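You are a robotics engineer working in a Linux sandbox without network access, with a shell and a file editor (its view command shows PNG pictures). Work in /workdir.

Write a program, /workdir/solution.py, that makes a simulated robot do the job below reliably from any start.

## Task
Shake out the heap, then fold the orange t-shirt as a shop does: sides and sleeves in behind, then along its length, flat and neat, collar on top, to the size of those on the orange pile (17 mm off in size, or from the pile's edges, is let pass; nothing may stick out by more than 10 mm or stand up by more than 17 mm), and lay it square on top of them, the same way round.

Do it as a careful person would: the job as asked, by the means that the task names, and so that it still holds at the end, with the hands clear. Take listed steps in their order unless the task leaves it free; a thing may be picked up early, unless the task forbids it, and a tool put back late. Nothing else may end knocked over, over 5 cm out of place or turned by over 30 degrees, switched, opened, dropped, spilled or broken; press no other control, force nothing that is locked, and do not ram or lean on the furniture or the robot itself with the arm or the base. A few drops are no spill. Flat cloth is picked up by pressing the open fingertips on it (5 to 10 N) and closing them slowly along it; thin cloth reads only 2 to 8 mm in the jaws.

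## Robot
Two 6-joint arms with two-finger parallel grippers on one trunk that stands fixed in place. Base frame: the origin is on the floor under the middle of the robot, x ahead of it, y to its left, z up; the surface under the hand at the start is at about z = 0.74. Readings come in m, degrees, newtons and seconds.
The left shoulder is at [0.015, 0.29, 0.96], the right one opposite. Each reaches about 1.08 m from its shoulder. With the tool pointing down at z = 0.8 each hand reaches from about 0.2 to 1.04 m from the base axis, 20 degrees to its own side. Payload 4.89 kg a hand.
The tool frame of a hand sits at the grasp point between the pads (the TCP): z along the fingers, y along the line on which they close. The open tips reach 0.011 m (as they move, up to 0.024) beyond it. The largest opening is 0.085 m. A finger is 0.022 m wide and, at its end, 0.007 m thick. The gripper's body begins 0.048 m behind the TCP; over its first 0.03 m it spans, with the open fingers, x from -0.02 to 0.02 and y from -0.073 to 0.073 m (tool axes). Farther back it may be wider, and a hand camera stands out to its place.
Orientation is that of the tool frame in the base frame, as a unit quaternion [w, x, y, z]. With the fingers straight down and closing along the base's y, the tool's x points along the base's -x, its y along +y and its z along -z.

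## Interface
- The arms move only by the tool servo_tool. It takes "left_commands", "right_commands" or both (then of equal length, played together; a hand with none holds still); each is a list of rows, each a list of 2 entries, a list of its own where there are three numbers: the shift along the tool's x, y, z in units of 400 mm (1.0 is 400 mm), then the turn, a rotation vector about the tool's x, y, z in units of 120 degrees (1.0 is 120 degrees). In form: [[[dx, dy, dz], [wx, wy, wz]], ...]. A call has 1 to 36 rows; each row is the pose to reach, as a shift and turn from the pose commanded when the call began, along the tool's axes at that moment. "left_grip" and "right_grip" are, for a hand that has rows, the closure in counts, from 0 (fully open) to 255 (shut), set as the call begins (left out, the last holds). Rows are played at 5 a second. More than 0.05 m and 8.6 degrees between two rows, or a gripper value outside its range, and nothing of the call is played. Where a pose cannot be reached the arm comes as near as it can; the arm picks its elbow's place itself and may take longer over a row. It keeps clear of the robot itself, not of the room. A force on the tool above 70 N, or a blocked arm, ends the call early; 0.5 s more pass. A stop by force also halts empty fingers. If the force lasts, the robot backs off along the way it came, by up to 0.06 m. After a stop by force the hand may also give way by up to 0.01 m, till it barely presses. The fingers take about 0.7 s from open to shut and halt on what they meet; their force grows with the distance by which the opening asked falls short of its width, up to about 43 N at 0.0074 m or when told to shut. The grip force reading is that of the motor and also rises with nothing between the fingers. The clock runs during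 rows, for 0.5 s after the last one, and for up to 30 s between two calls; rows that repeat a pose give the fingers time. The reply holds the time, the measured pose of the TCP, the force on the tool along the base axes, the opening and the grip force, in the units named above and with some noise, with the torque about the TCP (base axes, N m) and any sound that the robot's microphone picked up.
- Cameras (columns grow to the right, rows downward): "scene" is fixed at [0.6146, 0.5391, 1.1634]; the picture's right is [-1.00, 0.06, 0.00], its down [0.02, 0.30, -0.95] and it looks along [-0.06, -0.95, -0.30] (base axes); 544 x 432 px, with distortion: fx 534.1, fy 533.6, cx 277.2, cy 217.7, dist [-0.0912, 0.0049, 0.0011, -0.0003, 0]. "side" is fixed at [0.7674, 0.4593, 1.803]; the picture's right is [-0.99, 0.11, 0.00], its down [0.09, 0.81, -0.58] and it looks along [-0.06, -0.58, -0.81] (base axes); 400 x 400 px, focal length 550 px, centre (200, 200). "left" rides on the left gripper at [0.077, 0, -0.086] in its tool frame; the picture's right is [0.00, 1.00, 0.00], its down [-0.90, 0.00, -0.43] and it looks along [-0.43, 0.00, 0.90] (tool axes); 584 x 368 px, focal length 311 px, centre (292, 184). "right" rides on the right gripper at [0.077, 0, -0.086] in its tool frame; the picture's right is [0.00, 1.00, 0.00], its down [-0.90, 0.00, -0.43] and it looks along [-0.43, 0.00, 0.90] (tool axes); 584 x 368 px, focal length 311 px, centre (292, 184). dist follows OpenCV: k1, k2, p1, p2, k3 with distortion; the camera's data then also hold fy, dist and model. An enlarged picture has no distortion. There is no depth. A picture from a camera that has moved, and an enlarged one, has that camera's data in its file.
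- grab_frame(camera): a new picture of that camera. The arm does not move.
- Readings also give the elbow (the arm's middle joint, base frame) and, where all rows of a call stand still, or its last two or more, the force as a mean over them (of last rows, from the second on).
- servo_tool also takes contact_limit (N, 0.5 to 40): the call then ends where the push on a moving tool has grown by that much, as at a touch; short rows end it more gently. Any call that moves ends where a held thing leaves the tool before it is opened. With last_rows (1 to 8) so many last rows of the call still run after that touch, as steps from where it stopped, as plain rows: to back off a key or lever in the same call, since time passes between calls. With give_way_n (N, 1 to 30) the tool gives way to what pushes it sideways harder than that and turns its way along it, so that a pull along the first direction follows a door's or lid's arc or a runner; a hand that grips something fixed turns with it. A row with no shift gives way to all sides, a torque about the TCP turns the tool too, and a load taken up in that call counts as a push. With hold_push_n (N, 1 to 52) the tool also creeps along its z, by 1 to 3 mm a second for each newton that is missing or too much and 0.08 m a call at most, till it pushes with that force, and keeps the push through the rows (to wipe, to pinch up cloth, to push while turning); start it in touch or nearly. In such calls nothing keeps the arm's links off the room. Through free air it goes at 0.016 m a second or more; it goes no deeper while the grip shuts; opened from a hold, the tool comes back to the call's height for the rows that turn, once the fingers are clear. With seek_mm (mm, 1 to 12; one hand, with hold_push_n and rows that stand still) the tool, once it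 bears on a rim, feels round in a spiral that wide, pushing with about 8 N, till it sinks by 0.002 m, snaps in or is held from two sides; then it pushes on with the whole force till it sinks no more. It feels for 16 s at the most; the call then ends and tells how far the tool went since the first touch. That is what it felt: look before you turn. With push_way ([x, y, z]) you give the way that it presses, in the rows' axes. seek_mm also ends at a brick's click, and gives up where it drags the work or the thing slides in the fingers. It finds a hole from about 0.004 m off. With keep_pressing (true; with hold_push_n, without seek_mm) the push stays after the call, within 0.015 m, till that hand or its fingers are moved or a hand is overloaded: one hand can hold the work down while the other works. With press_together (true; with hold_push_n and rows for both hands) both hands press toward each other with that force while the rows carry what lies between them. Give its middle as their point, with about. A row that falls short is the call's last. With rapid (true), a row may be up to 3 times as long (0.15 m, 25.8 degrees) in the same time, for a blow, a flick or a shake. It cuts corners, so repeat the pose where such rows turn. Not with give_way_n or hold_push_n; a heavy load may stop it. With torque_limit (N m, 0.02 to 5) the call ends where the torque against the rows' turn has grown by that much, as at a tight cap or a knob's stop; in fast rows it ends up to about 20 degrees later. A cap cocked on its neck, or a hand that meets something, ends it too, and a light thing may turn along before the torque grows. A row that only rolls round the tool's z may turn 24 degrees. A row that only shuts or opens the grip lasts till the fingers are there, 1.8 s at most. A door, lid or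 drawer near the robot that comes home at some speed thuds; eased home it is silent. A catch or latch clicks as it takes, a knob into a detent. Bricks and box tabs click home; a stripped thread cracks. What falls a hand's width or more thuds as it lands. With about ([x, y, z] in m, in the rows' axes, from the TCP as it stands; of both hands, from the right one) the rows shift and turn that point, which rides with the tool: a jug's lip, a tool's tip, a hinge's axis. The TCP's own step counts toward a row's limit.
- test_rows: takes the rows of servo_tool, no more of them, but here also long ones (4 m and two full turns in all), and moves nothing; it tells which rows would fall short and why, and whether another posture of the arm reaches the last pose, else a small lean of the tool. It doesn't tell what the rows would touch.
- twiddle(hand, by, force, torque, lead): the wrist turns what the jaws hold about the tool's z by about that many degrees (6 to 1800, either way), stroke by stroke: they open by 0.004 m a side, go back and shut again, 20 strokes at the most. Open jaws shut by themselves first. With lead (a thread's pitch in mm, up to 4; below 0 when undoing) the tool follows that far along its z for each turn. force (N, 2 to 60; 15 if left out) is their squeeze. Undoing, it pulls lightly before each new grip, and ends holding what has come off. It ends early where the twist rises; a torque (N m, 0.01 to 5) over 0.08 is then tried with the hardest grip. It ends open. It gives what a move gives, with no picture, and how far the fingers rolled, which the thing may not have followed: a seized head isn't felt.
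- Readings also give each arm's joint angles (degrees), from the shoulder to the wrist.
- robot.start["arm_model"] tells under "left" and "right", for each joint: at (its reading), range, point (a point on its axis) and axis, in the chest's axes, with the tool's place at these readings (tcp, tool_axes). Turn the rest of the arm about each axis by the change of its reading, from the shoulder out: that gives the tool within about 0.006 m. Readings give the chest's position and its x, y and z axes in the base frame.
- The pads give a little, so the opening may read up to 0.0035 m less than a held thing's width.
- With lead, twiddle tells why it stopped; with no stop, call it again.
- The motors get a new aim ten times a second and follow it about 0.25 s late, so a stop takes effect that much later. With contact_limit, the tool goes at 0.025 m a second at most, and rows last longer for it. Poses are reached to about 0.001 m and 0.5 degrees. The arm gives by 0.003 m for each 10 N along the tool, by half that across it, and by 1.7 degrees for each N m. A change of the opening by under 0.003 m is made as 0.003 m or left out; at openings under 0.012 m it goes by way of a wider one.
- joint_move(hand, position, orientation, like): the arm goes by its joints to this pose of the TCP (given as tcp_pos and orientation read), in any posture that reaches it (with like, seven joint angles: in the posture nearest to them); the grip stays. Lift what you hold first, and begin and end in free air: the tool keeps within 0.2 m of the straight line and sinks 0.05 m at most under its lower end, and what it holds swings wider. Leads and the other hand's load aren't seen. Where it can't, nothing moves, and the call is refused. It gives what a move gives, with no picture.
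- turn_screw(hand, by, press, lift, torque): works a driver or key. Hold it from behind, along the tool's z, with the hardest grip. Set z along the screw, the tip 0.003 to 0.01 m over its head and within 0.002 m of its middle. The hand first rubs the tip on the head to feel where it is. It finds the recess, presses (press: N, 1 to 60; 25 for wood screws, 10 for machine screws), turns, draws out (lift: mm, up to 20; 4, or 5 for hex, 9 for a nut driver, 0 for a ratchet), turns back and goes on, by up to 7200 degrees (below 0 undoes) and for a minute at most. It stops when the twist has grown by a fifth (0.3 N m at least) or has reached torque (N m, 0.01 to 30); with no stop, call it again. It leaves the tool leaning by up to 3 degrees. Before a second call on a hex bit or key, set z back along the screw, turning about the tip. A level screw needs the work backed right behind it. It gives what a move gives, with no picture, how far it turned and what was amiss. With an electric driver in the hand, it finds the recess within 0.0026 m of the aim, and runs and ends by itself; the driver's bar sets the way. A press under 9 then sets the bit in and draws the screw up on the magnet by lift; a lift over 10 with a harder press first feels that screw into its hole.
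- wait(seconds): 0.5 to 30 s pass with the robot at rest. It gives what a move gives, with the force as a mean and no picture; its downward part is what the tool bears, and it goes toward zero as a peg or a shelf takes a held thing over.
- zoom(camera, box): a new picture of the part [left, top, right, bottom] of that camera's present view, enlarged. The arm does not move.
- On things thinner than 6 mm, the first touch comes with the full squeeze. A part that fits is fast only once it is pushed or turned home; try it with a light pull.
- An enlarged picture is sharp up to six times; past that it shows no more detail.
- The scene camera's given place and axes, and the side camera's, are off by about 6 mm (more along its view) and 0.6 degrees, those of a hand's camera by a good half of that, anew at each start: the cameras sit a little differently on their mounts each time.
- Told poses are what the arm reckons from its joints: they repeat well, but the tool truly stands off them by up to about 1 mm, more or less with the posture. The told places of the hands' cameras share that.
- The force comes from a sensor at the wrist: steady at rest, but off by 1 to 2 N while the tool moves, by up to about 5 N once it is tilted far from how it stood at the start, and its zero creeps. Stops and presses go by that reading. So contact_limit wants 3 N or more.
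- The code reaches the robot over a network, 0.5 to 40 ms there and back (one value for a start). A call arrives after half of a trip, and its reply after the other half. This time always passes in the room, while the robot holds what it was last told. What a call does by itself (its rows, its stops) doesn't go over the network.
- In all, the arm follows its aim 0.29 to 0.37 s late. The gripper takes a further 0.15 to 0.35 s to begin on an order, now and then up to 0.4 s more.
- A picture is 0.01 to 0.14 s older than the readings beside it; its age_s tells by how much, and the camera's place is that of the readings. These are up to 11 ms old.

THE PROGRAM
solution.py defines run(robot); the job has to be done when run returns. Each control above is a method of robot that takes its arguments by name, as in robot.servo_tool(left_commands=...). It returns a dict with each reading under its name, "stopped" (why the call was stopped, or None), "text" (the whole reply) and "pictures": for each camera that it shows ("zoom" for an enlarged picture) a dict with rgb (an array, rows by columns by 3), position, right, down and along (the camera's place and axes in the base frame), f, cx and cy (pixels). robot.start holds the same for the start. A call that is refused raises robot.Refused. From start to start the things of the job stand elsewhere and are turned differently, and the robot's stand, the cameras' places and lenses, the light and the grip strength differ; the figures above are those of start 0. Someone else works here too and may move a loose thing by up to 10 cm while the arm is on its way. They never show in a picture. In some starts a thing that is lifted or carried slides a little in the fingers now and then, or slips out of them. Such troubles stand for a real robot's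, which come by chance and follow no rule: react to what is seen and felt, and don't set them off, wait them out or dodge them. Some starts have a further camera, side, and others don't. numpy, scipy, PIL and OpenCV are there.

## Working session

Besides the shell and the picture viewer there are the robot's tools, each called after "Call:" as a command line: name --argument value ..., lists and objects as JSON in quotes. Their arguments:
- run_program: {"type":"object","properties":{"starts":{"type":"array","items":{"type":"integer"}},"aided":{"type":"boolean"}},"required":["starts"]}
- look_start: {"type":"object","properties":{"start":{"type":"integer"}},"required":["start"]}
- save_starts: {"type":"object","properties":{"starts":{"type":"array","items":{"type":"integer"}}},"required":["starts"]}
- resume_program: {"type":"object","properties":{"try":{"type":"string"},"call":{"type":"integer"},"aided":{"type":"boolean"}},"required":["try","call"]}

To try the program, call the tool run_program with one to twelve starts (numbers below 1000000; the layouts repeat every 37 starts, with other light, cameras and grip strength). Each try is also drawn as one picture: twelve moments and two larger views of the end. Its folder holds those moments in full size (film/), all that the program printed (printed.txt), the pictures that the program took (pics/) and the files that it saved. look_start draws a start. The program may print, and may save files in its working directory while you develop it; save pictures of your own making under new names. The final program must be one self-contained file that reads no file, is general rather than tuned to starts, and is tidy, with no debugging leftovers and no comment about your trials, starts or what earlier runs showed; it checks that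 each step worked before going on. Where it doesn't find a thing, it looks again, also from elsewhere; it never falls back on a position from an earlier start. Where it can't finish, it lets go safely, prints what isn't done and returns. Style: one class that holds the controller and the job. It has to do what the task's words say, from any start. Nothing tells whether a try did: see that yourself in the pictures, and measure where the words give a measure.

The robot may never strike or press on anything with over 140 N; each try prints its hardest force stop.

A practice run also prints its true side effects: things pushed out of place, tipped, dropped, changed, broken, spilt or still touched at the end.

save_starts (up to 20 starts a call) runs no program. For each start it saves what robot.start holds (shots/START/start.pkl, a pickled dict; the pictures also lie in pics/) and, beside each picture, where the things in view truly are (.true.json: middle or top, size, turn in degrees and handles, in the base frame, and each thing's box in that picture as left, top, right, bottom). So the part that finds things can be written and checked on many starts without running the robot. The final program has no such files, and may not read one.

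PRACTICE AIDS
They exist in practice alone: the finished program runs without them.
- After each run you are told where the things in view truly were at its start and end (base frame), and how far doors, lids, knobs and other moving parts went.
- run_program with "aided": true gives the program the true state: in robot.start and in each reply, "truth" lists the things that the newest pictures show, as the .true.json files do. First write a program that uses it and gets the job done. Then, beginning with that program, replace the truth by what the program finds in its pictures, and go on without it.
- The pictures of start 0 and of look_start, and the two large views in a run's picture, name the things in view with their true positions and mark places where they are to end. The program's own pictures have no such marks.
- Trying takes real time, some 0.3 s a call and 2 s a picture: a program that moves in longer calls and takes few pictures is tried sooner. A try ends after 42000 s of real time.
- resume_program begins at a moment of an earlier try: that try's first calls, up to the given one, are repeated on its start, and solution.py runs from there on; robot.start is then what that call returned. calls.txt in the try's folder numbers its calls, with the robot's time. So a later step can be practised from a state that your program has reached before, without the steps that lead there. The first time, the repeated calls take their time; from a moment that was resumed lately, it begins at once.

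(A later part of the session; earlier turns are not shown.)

View /workdir/runs/022_start217/film.png

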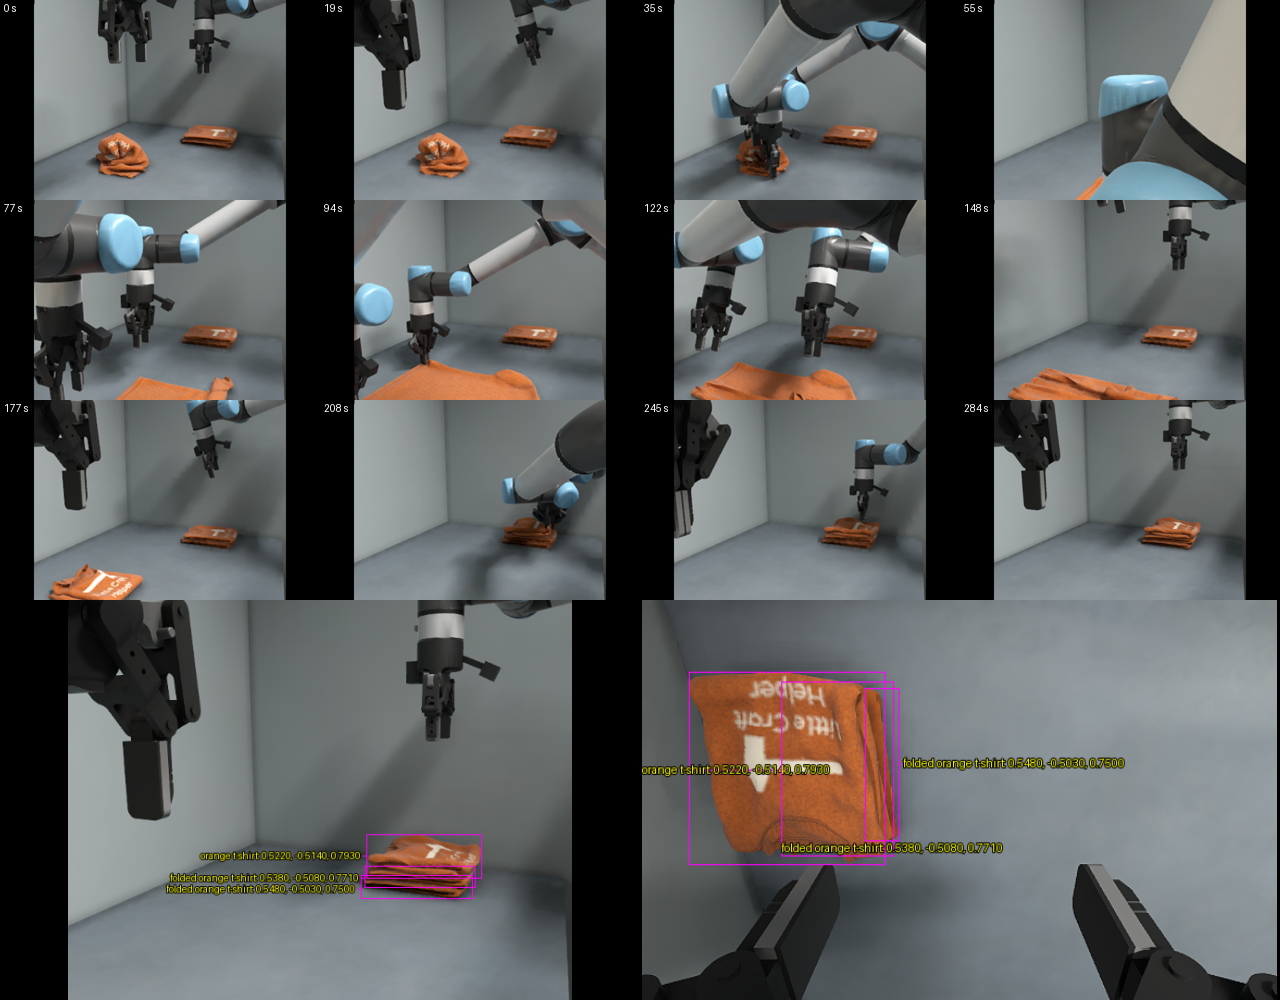

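```bash
cd /workdir; ls; ls runs | tail -30; cmp solution.py src/main_022.py && echo same; cat dev/ends4.py; sed -n 1,80p dev/off.py; cat dev/fin.py
```

```text
build.sh
dev
pics
runs
shots
solution.py
src
start0
017_start49
017_start63
017_start91
018_start48
019_start48
020_start48
021_start200
021_start201
021_start202
021_start203
021_start204
021_start205
021_start206
021_start207
021_start208
021_start209
021_start210
021_start211
022_start212
022_start213
022_start214
022_start215
022_start216
022_start217
022_start218
022_start219
022_start220
022_start221
022_start222
022_start223
same
import sys; sys.path.insert(0,'/workdir/dev')
from off import *
from fin import prof
import os
ims=[]
for r in sorted(sum((glob.glob('/workdir/runs/'+g) for g in sys.argv[1].split(',')),[])):
    fs=sorted(glob.glob(r+'/*look_putonpile.pkl')+glob.glob(r+'/*look_finish.pkl'),key=lambda f:int(os.path.basename(f).split('_')[0]))
    if not fs: continue
    f=fs[-1]; d=load(f); P=d['pile']; T=sorted(tr(d,'folded orange t-shirt'),key=lambda t:-t['centre'][2])
    c,w=(np.array(T[0]['centre'][:2]),S.heading(T[0]['yaw']+90)) if T else (P['centre'],P['way'])
    t=d['thing']; e,lo,hi=prof(t['outline'],c,w,[-.09,-.04,0,.04,.07]); b=S.box(t,w)
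    print(os.path.basename(r),'w',np.diff(e).ravel().round().astype(int),'| %.0f %.0f  %.0f %.0f'%(lo,hi,e.min(),e.max()),'box %.0f %.0f turn %.1f jut %.0f'%(b['length']*1e3,b['width']*1e3,S.angle(b['way'],w),b['jut']*1e3),'top',[round((q['top_z']-.782)*1e3) for q in tr(d)])
    A=np.array([w,S.across(w)]); k=0.00066; W=S.grid((0,0),0.145,k)@A+c; n=len(W)//2
    im=cv2.remap(np.ascontiguousarray(d['pic']['rgb'][:,:,::-1]),(S.pixels(d['pic'],W,t['height'])-0.5).astype(np.float32),None,cv2.INTER_LINEAR)
    cv2.rectangle(im,(n-int(.092/k),n-int(.111/k)),(n+int(.092/k),n+int(.111/k)),(255,255,255),1); cv2.putText(im,os.path.basename(r),(4,14),0,0.5,(0,255,0)); ims.append(im)
sheet(ims,4)
"""Helpers to run src/main.py's perception on stored pictures."""
import sys, pickle, glob, json, numpy as np, cv2, importlib.util
spec = importlib.util.spec_from_file_location('main', '/workdir/src/main.py'); M = importlib.util.module_from_spec(spec); spec.loader.exec_module(M)
class R: start = {}; Refused = Exception
def new(): return M.ShirtFolder(R)
def conv(p):
    if 'axes' in p: return p
    return {'rgb': p['rgb'], 'place': np.array(p['position'], float), 'axes': np.array([p['right'], p['down'], p['along']], float), 'f': p['f'], 'centre': np.array([p['cx'], p['cy']])}
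def load(f):
    d = pickle.load(open(f, 'rb')); d['pic'] = conv(d['pic']); return d
S = new()
class View:
    def __init__(s, pic, c, half=0.33, res=0.001, h=0.004):
        s.c, s.half, s.res = np.array(c[:2], float), half, res
        g = S.grid(s.c, half, res)
        px = (S.pixels(pic, g, h) - 0.5).astype(np.float32)
        s.im = cv2.remap(np.ascontiguousarray(pic['rgb'][:, :, ::-1]), px, None, cv2.INTER_LINEAR)
    def q(s, p): return tuple(int(round(v)) for v in ((np.array(p[:2]) - s.c + s.half) / s.res)[::-1])
    def line(s, pts, col=(0, 255, 0), closed=False): cv2.polylines(s.im, [np.array([s.q(p) for p in pts])], closed, col, 1); return s
    def dot(s, p, col=(255, 255, 0), t=None):
        cv2.circle(s.im, s.q(p), 3, col, -1)
        if t is not None: cv2.putText(s.im, str(t), tuple(np.add(s.q(p), 4).tolist()), 0, 0.45, col)
        return s
    def text(s, t, row=0): cv2.putText(s.im, str(t), (4, 16 + 18 * row), 0, 0.55, (0, 255, 0), 1, cv2.LINE_AA); return s
    def rect(s, b, col=(255, 0, 0)):
        w, a = b['way'], S.across(b['way'])
        return s.line([b['centre'] + i * w * b['length'] / 2 + j * a * b['width'] / 2 for i, j in ((1, 1), (1, -1), (-1, -1), (-1, 1))], col, True)
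def sheet(ims, cols, out='/tmp/a.png', h=None):
    ims = [i.im if isinstance(i, View) else i for i in ims]
    h = h or ims[0].shape[0]
    ims = [cv2.resize(i, (int(i.shape[1] * h / i.shape[0]), h), interpolation=cv2.INTER_AREA) for i in ims]
    rows = [np.hstack(ims[i:i + cols]) for i in range(0, len(ims), cols)]
    w = max(r.shape[1] for r in rows)
    cv2.imwrite(out, np.vstack([np.pad(r, ((0, 0), (0, w - r.shape[1]), (0, 0))) for r in rows]))
def tr(d, name='orange t-shirt'): return [t for t in d['truth'] or [] if t['name'] == name]
import sys; sys.path.insert(0,'/workdir/dev')
from off import *
import os
def prof(o,c,w,zs):
    a=S.across(w); rise=(o-c)@w; side=(o-c)@a; out=[]
    for z in zs:
        m=np.abs(rise-z)<0.004; out.append((side[m].min(),side[m].max()) if m.any() else (0,0))
    return np.array(out)*1000,rise.min()*1000,rise.max()*1000
if __name__=='__main__':
  for r in sorted(sum((glob.glob('/workdir/runs/'+g) for g in sys.argv[1].split(',')),[])):
    fe=sorted(glob.glob(r+'/*look_<module>.pkl')); fs=sorted(glob.glob(r+'/*look_foldsides.pkl')); fh=sorted(glob.glob(r+'/*look_foldinhalf.pkl'))
    if not fe or not fh: continue
    st=S.box(load(fs[-1])['thing'],np.array([-1.,0])); p,_,_=prof(st['outline'],st['centre'],st['way'],[-.19,-.1,0,.06,.12,.16])
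    b=S.box(load(fh[-1])['thing'],np.array([1.,0])); q,_,_=prof(b['outline'],b['centre'],b['way'],[-.09,-.04,0,.04,.07])
    d=load(fe[-1]); P=d['pile']; T=sorted(tr(d,'folded orange t-shirt'),key=lambda t:-t['centre'][2]); c,w=np.array(T[0]['centre'][:2]),S.heading(T[0]['yaw']+90)
    t=min(S.things(d['pic'],P['top']+0.012),key=lambda t:np.linalg.norm(t['middle']-c)); e,lo,hi=prof(t['outline'],c,w,[-.09,-.04,0,.04,.07])
    print(os.path.basename(r)[:14].ljust(14),'strip',np.diff(p).ravel().round().astype(int),'bundle',np.diff(q).ravel().round().astype(int),'%.0f'%(b['length']*1000),'end',np.diff(e).ravel().round().astype(int),'%.0f'%(hi-lo),'| %.0f %.0f  %.0f %.0f'%(lo,hi,e.min(),e.max()))
```

```bash
cd /workdir; wc -l solution.py; cat solution.py | sed -n 1,420p
```

```text
1094 solution.py
"""Shake out an orange t-shirt, fold it as a shop does and lay it on the orange pile.

A hand's pose is [x, y, height, yaw, lean x, lean y]: the place of the shut fingertips with their
height over the table, the turn about the vertical (at 0 the jaws close along y) and the way in
which the hand's body leans, in degrees. A track is a list of such poses. An outline is a
counter-clockwise ring of points in the base frame's x and y, 2 mm apart.
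"""
import itertools

import cv2
import numpy as np
from scipy.ndimage import gaussian_filter, gaussian_filter1d, maximum_filter1d, median_filter
from scipy.optimize import minimize
from scipy.spatial.distance import cdist
from scipy.spatial.transform import Rotation

HANDS = ('left', 'right')
TABLE = 0.74
FINGERTIP = 0.023                               # shut fingertips beyond the TCP
CAMERA = np.array([0.077, 0.0, -0.086])         # hand camera in the tool frame
FULL_OPENING = 0.085
SHOULDER = {'left': np.array([0.06, 0.42, 0.96]), 'right': np.array([0.06, -0.42, 0.96])}
UPPER_ARM, FOREARM = 0.425, 0.392
NEAREST = 0.155                                 # how near the forearm's end can come to the shoulder
SPACING = 0.002                                 # between the points of an outline
SHIRT_WIDTH, SHIRT_LENGTH = 0.32, 0.44          # body of the shirt, lying flat
WORK_X = 0.59                                   # how far ahead the shirt is folded
OFF_SIZE, STICK_OUT, STAND_UP = 0.017, 0.010, 0.017
SPREAD = 0.014                                  # by how much a bundle widens when it is hung and laid
TAPER = 0.009                                   # the hem is folded so much narrower, to stay hidden
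HOLD = 0.044                                    # from the middle of the bundle's fold to each hand
PATIENCE = 1100                                 # seconds after which no new attempt is begun


class ShirtFolder:
    """The controller of both arms and the job that they do."""

    def __init__(self, robot):
        self.robot = robot
        self.state = robot.start
        self.yaw = dict.fromkeys(HANDS, 0.0)
        self.camera_turn = dict.fromkeys(HANDS)
        self.wall = -0.55
        self.pile = None
        self.work = None
        self.shirt_place = None
        self.shaken = False
        self.last_held = []

    # ------------------------------------------------------------------ plane geometry

    @staticmethod
    def unit(vector):
        return vector / np.linalg.norm(vector)

    @staticmethod
    def across(vector):
        """The vector turned a quarter turn to the left."""
        return np.array([-vector[1], vector[0]])

    @staticmethod
    def heading(degrees):
        return np.array([np.cos(np.radians(degrees)), np.sin(np.radians(degrees))])

    @staticmethod
    def angle(vector, start=(1.0, 0.0)):
        """Degrees from start to vector, counter-clockwise."""
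        return np.degrees(np.arctan2(start[0] * vector[1] - start[1] * vector[0], np.dot(start, vector)))

    @staticmethod
    def line_through(points):
        """A point and the direction of the line that fits the points, outliers aside."""
        fit = cv2.fitLine((points * 1000).astype(np.float32), cv2.DIST_HUBER, 2, 0.01, 0.01).ravel()
        return fit[2:].astype(float) / 1000, fit[:2].astype(float)

    @staticmethod
    def crossing(first, second):
        along = np.linalg.solve(np.stack([first[1], -second[1]], 1), second[0] - first[0])
        return first[0] + along[0] * first[1]

    @staticmethod
    def middle(outline):
        moments = cv2.moments(outline.astype(np.float32))
        return np.array([moments['m10'], moments['m01']]) / moments['m00']

    @staticmethod
    def depths(thing, points):
        """How far inside a thing's outline the points of a grid lie."""
        ring = thing['outline'].astype(np.float32)
        return np.array([[cv2.pointPolygonTest(ring, tuple(point), True) for point in row] for row in points])

    def rim(self, outline, through, way):
        """The outline's farthest point along way on the line through the given point."""
        aside = np.abs((outline - through) @ self.across(way))
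        near = outline[aside <= aside.min() + 1.5 * SPACING]
        return through + way * ((near - through) @ way).max()

    # ------------------------------------------------------------------ model of the arms

    def pose(self, place, height, closing=None, lean=(0.0, 0.0)):
        """A pose whose jaws close along the given direction."""
        yaw = 0.0 if closing is None else self.angle(closing, (0.0, 1.0))
        return np.array([*place, height, yaw, *lean])

    @staticmethod
    def frame(pose):
        """The TCP's place and the tool's axes at a pose."""
        turn = (Rotation.from_rotvec([-pose[5], pose[4], 0.0], degrees=True)
                * Rotation.from_euler('z', pose[3], degrees=True))
        axes = turn.as_matrix() * [-1.0, 1.0, -1.0]
        return np.array([pose[0], pose[1], TABLE + 0.002 + pose[2]]) - FINGERTIP * axes[:, 2], axes

    def measured_frame(self, hand):
        axes = Rotation.from_quat(np.roll(self.state[hand + '_orientation'], -1)).as_matrix()
        return np.array(self.state[hand + '_tcp_pos'], float), axes

    def measured_pose(self, hand):
        tcp, axes = self.measured_frame(hand)
        tip, body = tcp + FINGERTIP * axes[:, 2], -axes[:, 2]
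        lean = body[:2] / np.sinc(np.arccos(min(1.0, body[2])) / np.pi)
        upright = Rotation.from_rotvec([lean[1], -lean[0], 0.0]).apply(axes[:, 1])
        yaw = self.yaw[hand] + self.angle(upright[:2], self.heading(self.yaw[hand] + 90))
        return np.array([tip[0], tip[1], tip[2] - TABLE - 0.002, yaw, *np.degrees(lean)])

    def arm(self, hand, pose):
        """The room that is left at a pose, in m, and balls that cover the arm."""
        tcp, axes = self.frame(pose)
        side, shoulder, fingers = (1 if hand == 'right' else -1), SHOULDER[hand], axes[:, 2]
        wrist = tcp - 0.242 * fingers
        way = (wrist - shoulder)[:2]
        pan = self.angle(way) - side * np.degrees(np.arcsin(min(1.0, 0.134 / np.linalg.norm(way))))
        ahead = np.append(self.heading(pan), 0.0)
        inward = side * np.array([-ahead[1], ahead[0], 0.0])
        link = self.unit(side * np.cross(fingers, inward))
        joint = wrist - 0.1 * link - 0.127 * inward
        out, up = (joint - shoulder) @ ahead, joint[2] - shoulder[2]
        span = np.hypot(out, up)
        bend = (UPPER_ARM ** 2 + span ** 2 - FOREARM ** 2) / (2 * UPPER_ARM * span)
        lift = np.arctan2(up, out) + np.arccos(np.clip(bend, -1, 1))
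        elbow = shoulder + UPPER_ARM * (np.cos(lift) * ahead + [0.0, 0.0, np.sin(lift)])
        camera, knuckles = tcp + axes @ CAMERA, tcp - 0.06 * fingers
        starts, ends, radii = map(np.array, zip(
            (shoulder + 0.138 * inward, elbow + 0.138 * inward, 0.055),
            (elbow + 0.15 * inward, elbow, 0.06),
            (elbow, joint, 0.042),
            (joint - 0.02 * inward, joint + 0.127 * inward, 0.045),
            (joint + 0.127 * inward - 0.02 * link, wrist, 0.045),
            (wrist - 0.02 * fingers, tcp - 0.11 * fingers, 0.045),
            (camera, camera - 0.01 * fingers, 0.028),
            (knuckles - 0.04 * axes[:, 1], knuckles + 0.04 * axes[:, 1], 0.025),
            (knuckles, tcp + 0.01 * fingers, 0.02)))
        balls = (starts[:, None] + np.linspace(0, 1, 10)[:, None] * (ends - starts)[:, None]).reshape(-1, 3)
        radii = np.repeat(radii, 10)
        roll = np.degrees(np.arctan2(np.cross(axes[:, 0], link) @ fingers, -link @ axes[:, 0]))
        roll += 360 * np.round((pan - pose[3] - roll) / 360)
        room = {'reach': UPPER_ARM + FOREARM - span, 'elbow': span - NEAREST, 'roll': (180 - abs(roll)) / 500,
                'wall': (balls[:, 1] - radii).min() - self.wall,
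                'table': (balls[:-10, 2] - radii[:-10]).min() - TABLE}
        return room, balls, radii

    def margins(self, poses):
        """The room that the arms have at their poses: to each other, then to each of their limits."""
        (left, left_balls, left_radii), (right, right_balls, right_radii) = (
            self.arm(hand, poses[hand]) for hand in HANDS)
        gaps = cdist(left_balls, right_balls) - left_radii[:, None] - right_radii
        return np.array([gaps.min(), *left.values(), *right.values()])

    def room(self, poses):
        """The least room that the arms have, with a limit that is kept counting for more."""
        gap, *limits = self.margins(poses)
        return min(gap, min(limits) + 0.03 if min(limits) > 0 else min(limits))

    def eased(self, poses, pinching=False):
        """The poses of both hands, leaned as little as it takes to give both arms room."""
        def leaned(change):
            result = {}
            for hand, lean in zip(HANDS, change.reshape(2, 2)):
                way = self.heading(poses[hand][3])
                result[hand] = poses[hand] + [0, 0, 0, 0, *(way * (way @ lean) if pinching else lean)]
            return result

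        def cost(change):
            margins = self.margins(leaned(change))
            return change @ change / 10 + sum(weight * np.sum(np.minimum(margins - wanted, 0) ** 2)
                                              for wanted, weight in ((0.02, 6e5), (0.008, 3e7)))

        if self.margins(poses).min() > 0.015:
            return poses
        return leaned(minimize(cost, np.zeros(4), method='SLSQP', bounds=[(-45, 45)] * 4,
                               options={'maxiter': 25, 'ftol': 0.05}).x)

    def leaned(self, hand, pose, only=None):
        """The pose, leaned as far as it takes to be in reach and off the wall (along only, if given)."""
        pose = np.array(pose, float)
        for _ in range(45):
            room = self.arm(hand, pose)[0]
            if room['reach'] < 0.012:
                way = self.unit(SHOULDER[hand][:2] - pose[:2])
            elif room['wall'] < 0.03:
                way = np.array([0.0, 1.0])
            elif room['elbow'] < 0.012:
                way = self.unit(pose[:2] - SHOULDER[hand][:2])
            else:
                break
            lean = pose[4:] + 2 * (way if only is None else only * np.sign(way @ only))
            if np.linalg.norm(lean) > (62 if only is None else 32):
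                break
            pose[4:] = lean
        return pose

    def raised(self, poses, by):
        """The poses of one or both hands, raised and leaned as it then takes to give the arms room."""
        poses = {hand: self.leaned(hand, pose + [0, 0, by, 0, 0, 0]) for hand, pose in poses.items()}
        return self.eased(poses) if len(poses) == 2 else poses

    def plan(self, first, second):
        """Share two tracks, each begun with a pinch, between the hands. Gives the way and its room."""
        def rated(way):
            shares = np.linspace(0, 1, 4 if len(way) < 9 else 2)[:-1]
            room = min(map(self.room, [{hand: a[hand] + (b[hand] - a[hand]) * share for hand in HANDS}
                                       for a, b in zip(way, way[1:]) for share in shares] + way[-1:]))
            effort = sum(max(abs(poses[hand][3]) for poses in way) + 4 * np.linalg.norm(way[0][hand][4:])
                         for hand in HANDS)
            return min(room, 0.04) - 3e-5 * effort, way, room

        options = []
        for tracks in ((first, second), (second, first)):
            choices = []
            for hand, track in zip(HANDS, tracks):
                pinch = self.leaned(hand, track[0], self.heading(track[0][3]))
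                track = np.array([pinch] + [self.leaned(hand, pose) for pose in track[1:]])
                turned = [track + [0, 0, 0, turn, 0, 0] for turn in (-360, -180, 0, 180, 360)]
                choices.append([track for track in turned if np.abs(track[:, 3]).max() < 200])
            options += [rated([dict(zip(HANDS, poses)) for poses in zip(*pair)])
                        for pair in itertools.product(*choices)]
        options.sort(key=lambda option: -option[0])
        best = options[0]
        for _, way, _ in options[:3]:
            if best[2] < 0.012:
                eased = [self.eased(poses, pinching=poses is way[0]) for poses in way]
                best = max(best, rated(eased), key=lambda option: option[0])
        return best[1:]

    # ------------------------------------------------------------------ moving

    def steps(self, waypoints, speed=0.046, start=None):
        """Poses of the moving hands, one for each row, from where they are through the waypoints."""
        here = start or self.here([hand for hand in HANDS if any(hand in way for way in waypoints)])
        rows = []
        for waypoint in waypoints:
            change = {hand: waypoint.get(hand, pose) - pose for hand, pose in here.items()}
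            count = int(max(1, *(np.ceil(max(np.linalg.norm(by[:3]) / speed,
                                             (abs(by[3]) + np.linalg.norm(by[4:])) / 8))
                                 for by in change.values())))
            rows += [{hand: here[hand] + change[hand] * (row + 1) / count for hand in here}
                     for row in range(count)]
            here = rows[-1]
        return rows

    def play(self, rows, opening=None, **options):
        """Play rows of poses. False if the robot stopped on the way."""
        for first in range(0, len(rows), 36):
            part, order = rows[first:first + 36], dict(options)
            for hand in part[0]:
                tcp, axes = self.measured_frame(hand)
                order[hand + '_commands'] = [
                    [(axes.T @ (place - tcp) / 0.4).tolist(),
                     (Rotation.from_matrix(axes.T @ turn).as_rotvec(degrees=True) / 120).tolist()]
                    for place, turn in (self.frame(row[hand]) for row in part)]
                if opening is not None:
                    order[hand + '_grip'] = round(255 * (1 - opening / FULL_OPENING))
                self.yaw[hand] = (self.measured_pose(hand)[3] + part[-1][hand][3]) / 2
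            self.state = self.robot.servo_tool(**order)
            for hand in part[0]:
                self.yaw[hand] = self.measured_pose(hand)[3]
            if self.state['stopped']:
                return False
        return True

    def move(self, *waypoints, speed=0.046, rest=0, **options):
        rows = self.steps(waypoints, speed)
        return self.play(rows + rows[-1:] * rest, **options)

    def here(self, hands=HANDS, up=0.0):
        return {hand: self.measured_pose(hand) + [0, 0, up, 0, 0, 0] for hand in hands}

    def aside(self, hand):
        """A pose at which the hand is out of the other's way."""
        return self.leaned(hand, self.pose((0.47, 0.38 if hand == 'left' else -0.33), 0.3))

    def travel(self, goal, opening=None):
        """Bring empty hands to the goal by the simplest way that keeps the arms apart."""
        for _ in range(3):
            here = self.here()
            goal = {**here, **goal}
            aside = {hand: self.aside(hand) for hand in HANDS}
            routes = [[goal]] + [[{hand: goal[hand]}, goal] for hand in HANDS]
            for leave in [{hand: aside[hand]} for hand in HANDS] + [aside]:
                routes += [[leave, goal]] + [[leave, {hand: goal[hand]}, goal] for hand in HANDS]
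            routes += [[{hand: aside[hand]}, aside, {last: goal[last]}, goal] for hand in HANDS for last in HANDS]
            enough = min(0.035, self.room(here) - 0.003, self.room(goal) - 0.003)
            best = (-np.inf, None)
            for route in routes:
                rows = [{hand: self.leaned(hand, pose) for hand, pose in row.items()}
                        for row in self.steps(route, 0.04)]
                best = max(best, (min(map(self.room, rows)), rows[:-1]), key=lambda option: option[0])
                if best[0] >= enough:
                    break
            if self.move(*best[1], goal, speed=0.047, rest=1, opening=opening):
                return
            self.move(self.here(up=0.04))
        raise RuntimeError('the arms cannot get to where they are needed')

    def holding(self, hands=HANDS):
        return [hand for hand in hands if 0.0007 < self.state[hand + '_opening'] < 0.02]

    def pinch(self, poses, opening, shirt, hover=0.11):
        """Press the open fingertips on the cloth and shut them. False unless every hand holds."""
        def over(by):
            return {hand: pose + [0, 0, by, 0, 0, 0] for hand, pose in poses.items()}

        self.travel(self.raised(poses, hover), opening)
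        if not all(self.still_there(hand, pose[:2], shirt) for hand, pose in poses.items()):
            return False
        unstopped = self.move(over(0.05))
        free = {hand: self.state[hand + '_ft_force'][2] for hand in poses}
        unstopped = unstopped and self.move(over(0.014)) and self.move(poses, rest=2, hold_push_n=7)
        for _ in range(4):
            if unstopped and any(self.state[hand + '_ft_force'][2] - free[hand] < 3 for hand in poses):
                unstopped = self.play([self.here(poses)] * 4, hold_push_n=7)
        if unstopped:
            self.play([self.here(poses)] * 2, opening=0.0, hold_push_n=7)
            if len(self.holding(poses)) == len(poses):
                return True
        self.let_go(poses)
        return False

    def carry(self, *waypoints, **options):
        """Move the held cloth. False if a hand lost it or did not get there."""
        goal = waypoints[-1]
        return (self.move(*waypoints, **options) and len(self.holding(goal)) == len(goal)
                and all(np.linalg.norm((pose - goal[hand])[:3]) < 0.02 for hand, pose in self.here(goal).items()))

    def let_go(self, hands=HANDS):
        """Open the fingers a little, draw them out of the cloth along themselves and rise."""
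        here = self.here(hands)
        out = {hand: pose - [*(0.03 * self.frame(pose)[1][:, 2]), 0, 0, 0] for hand, pose in here.items()}
        self.play([here], opening=0.026)
        self.play(self.steps([out], 0.011) + self.steps([self.raised(out, 0.08)], start=out), opening=0.05)

    # ------------------------------------------------------------------ seeing

    def picture(self, hand, box=None):
        """A picture of a hand's camera, with the camera's axes corrected."""
        if box is None:
            picture = self.robot.grab_frame(camera=hand)['pictures'][hand]
        else:
            picture = self.robot.zoom(camera=hand, box=box)['pictures']['zoom']
        axes = np.array([picture['right'], picture['down'], picture['along']], float)
        if self.camera_turn[hand] is not None:
            tool = self.measured_frame(hand)[1]
            axes = Rotation.from_rotvec(tool @ self.camera_turn[hand]).apply(axes)
        return {'rgb': picture['rgb'], 'place': np.array(picture['position'], float), 'axes': axes,
                'f': picture['f'], 'centre': np.array([picture['cx'], picture['cy']])}

    @staticmethod
    def pixels(picture, points, height):
        points = np.concatenate([points, np.full(points.shape[:-1] + (1,), TABLE + height)], -1)
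        rays = (points - picture['place']) @ picture['axes'].T
        return picture['centre'] + picture['f'] * rays[..., :2] / rays[..., 2:]

    @staticmethod
    def places(picture, pixels, height):
        rays = np.c_[(pixels - picture['centre']) / picture['f'], np.ones(len(pixels))] @ picture['axes']
        return picture['place'][:2] + rays[:, :2] * (TABLE + height - picture['place'][2]) / rays[:, 2:]

    @staticmethod
    def grid(centre, half, step):
        ticks = np.arange(-half, half + step / 2, step)
        return np.stack(np.meshgrid(centre[0] + ticks, centre[1] + ticks, indexing='ij'), -1)

    def sample(self, picture, layer, points, height):
        """The values of a layer of the picture at a grid of points; nan outside the picture."""
        pixels = (self.pixels(picture, points, height) - 0.5).astype(np.float32)
        return cv2.remap(layer.astype(np.float32), pixels, None, cv2.INTER_LINEAR, borderValue=np.nan)

    @staticmethod
    def orange(picture):
        """How orange each pixel is, against the grey of the room: over 0 on the cloth."""
        rgb = cv2.GaussianBlur(picture['rgb'].astype(np.float32), (0, 0), 0.7)
        pale = ((rgb[..., 0] - rgb[..., 2]) < 0.16 * rgb.sum(2)) & (rgb.sum(2) > 120)
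        grey = np.median(rgb[pale], axis=0) if pale.sum() > 500 else np.ones(3)
        red, green, blue = np.moveaxis(rgb * grey.mean() / grey, 2, 0)
        total = red + green + blue + 20
        return np.minimum((red - blue) / total - 0.24, (red - 1.25 * green) / total)

    @staticmethod
    def brightness(picture):
        return np.log(picture['rgb'].sum(2, dtype=np.float32) + 10)

    def things(self, picture, height):
        """The orange things in a picture, each with its outline and the points of its white print."""
        tint, bright = (cv2.resize(layer, None, fx=2, fy=2)
                        for layer in (self.orange(picture), self.brightness(picture)))
        cloth = (tint > 0).astype(np.uint8)
        reach = int(0.07 * picture['f'] / (picture['place'][2] - TABLE)) | 1
        gaps = cv2.morphologyEx(cloth, cv2.MORPH_CLOSE, np.ones((reach, reach))) > cloth
        beside = cv2.dilate(cloth, np.ones((reach, reach))) > (cloth | gaps)
        if beside.any():
            pale = gaps & ((tint > -0.14) | (bright > np.percentile(bright[beside], 90) + 0.2))
            pale = cv2.morphologyEx(pale.astype(np.uint8), cv2.MORPH_OPEN, np.ones((reach // 8 + 4,) * 2))
            cloth |= cv2.dilate(pale, np.ones((5, 5))) & gaps
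        found = []
        for ring in cv2.findContours(cloth, cv2.RETR_EXTERNAL, cv2.CHAIN_APPROX_NONE)[0]:
            outline = self.places(picture, (ring[:, 0] + 0.5) / 2, height)
            area = cv2.contourArea(outline.astype(np.float32), True)
            if abs(area) < 0.006:
                continue
            filled = cv2.drawContours(np.zeros_like(cloth), [ring], 0, 1, -1) > 0
            white = filled & (tint < 0) & (bright > np.median(bright[filled & (tint > 0)]) + 0.1)
```

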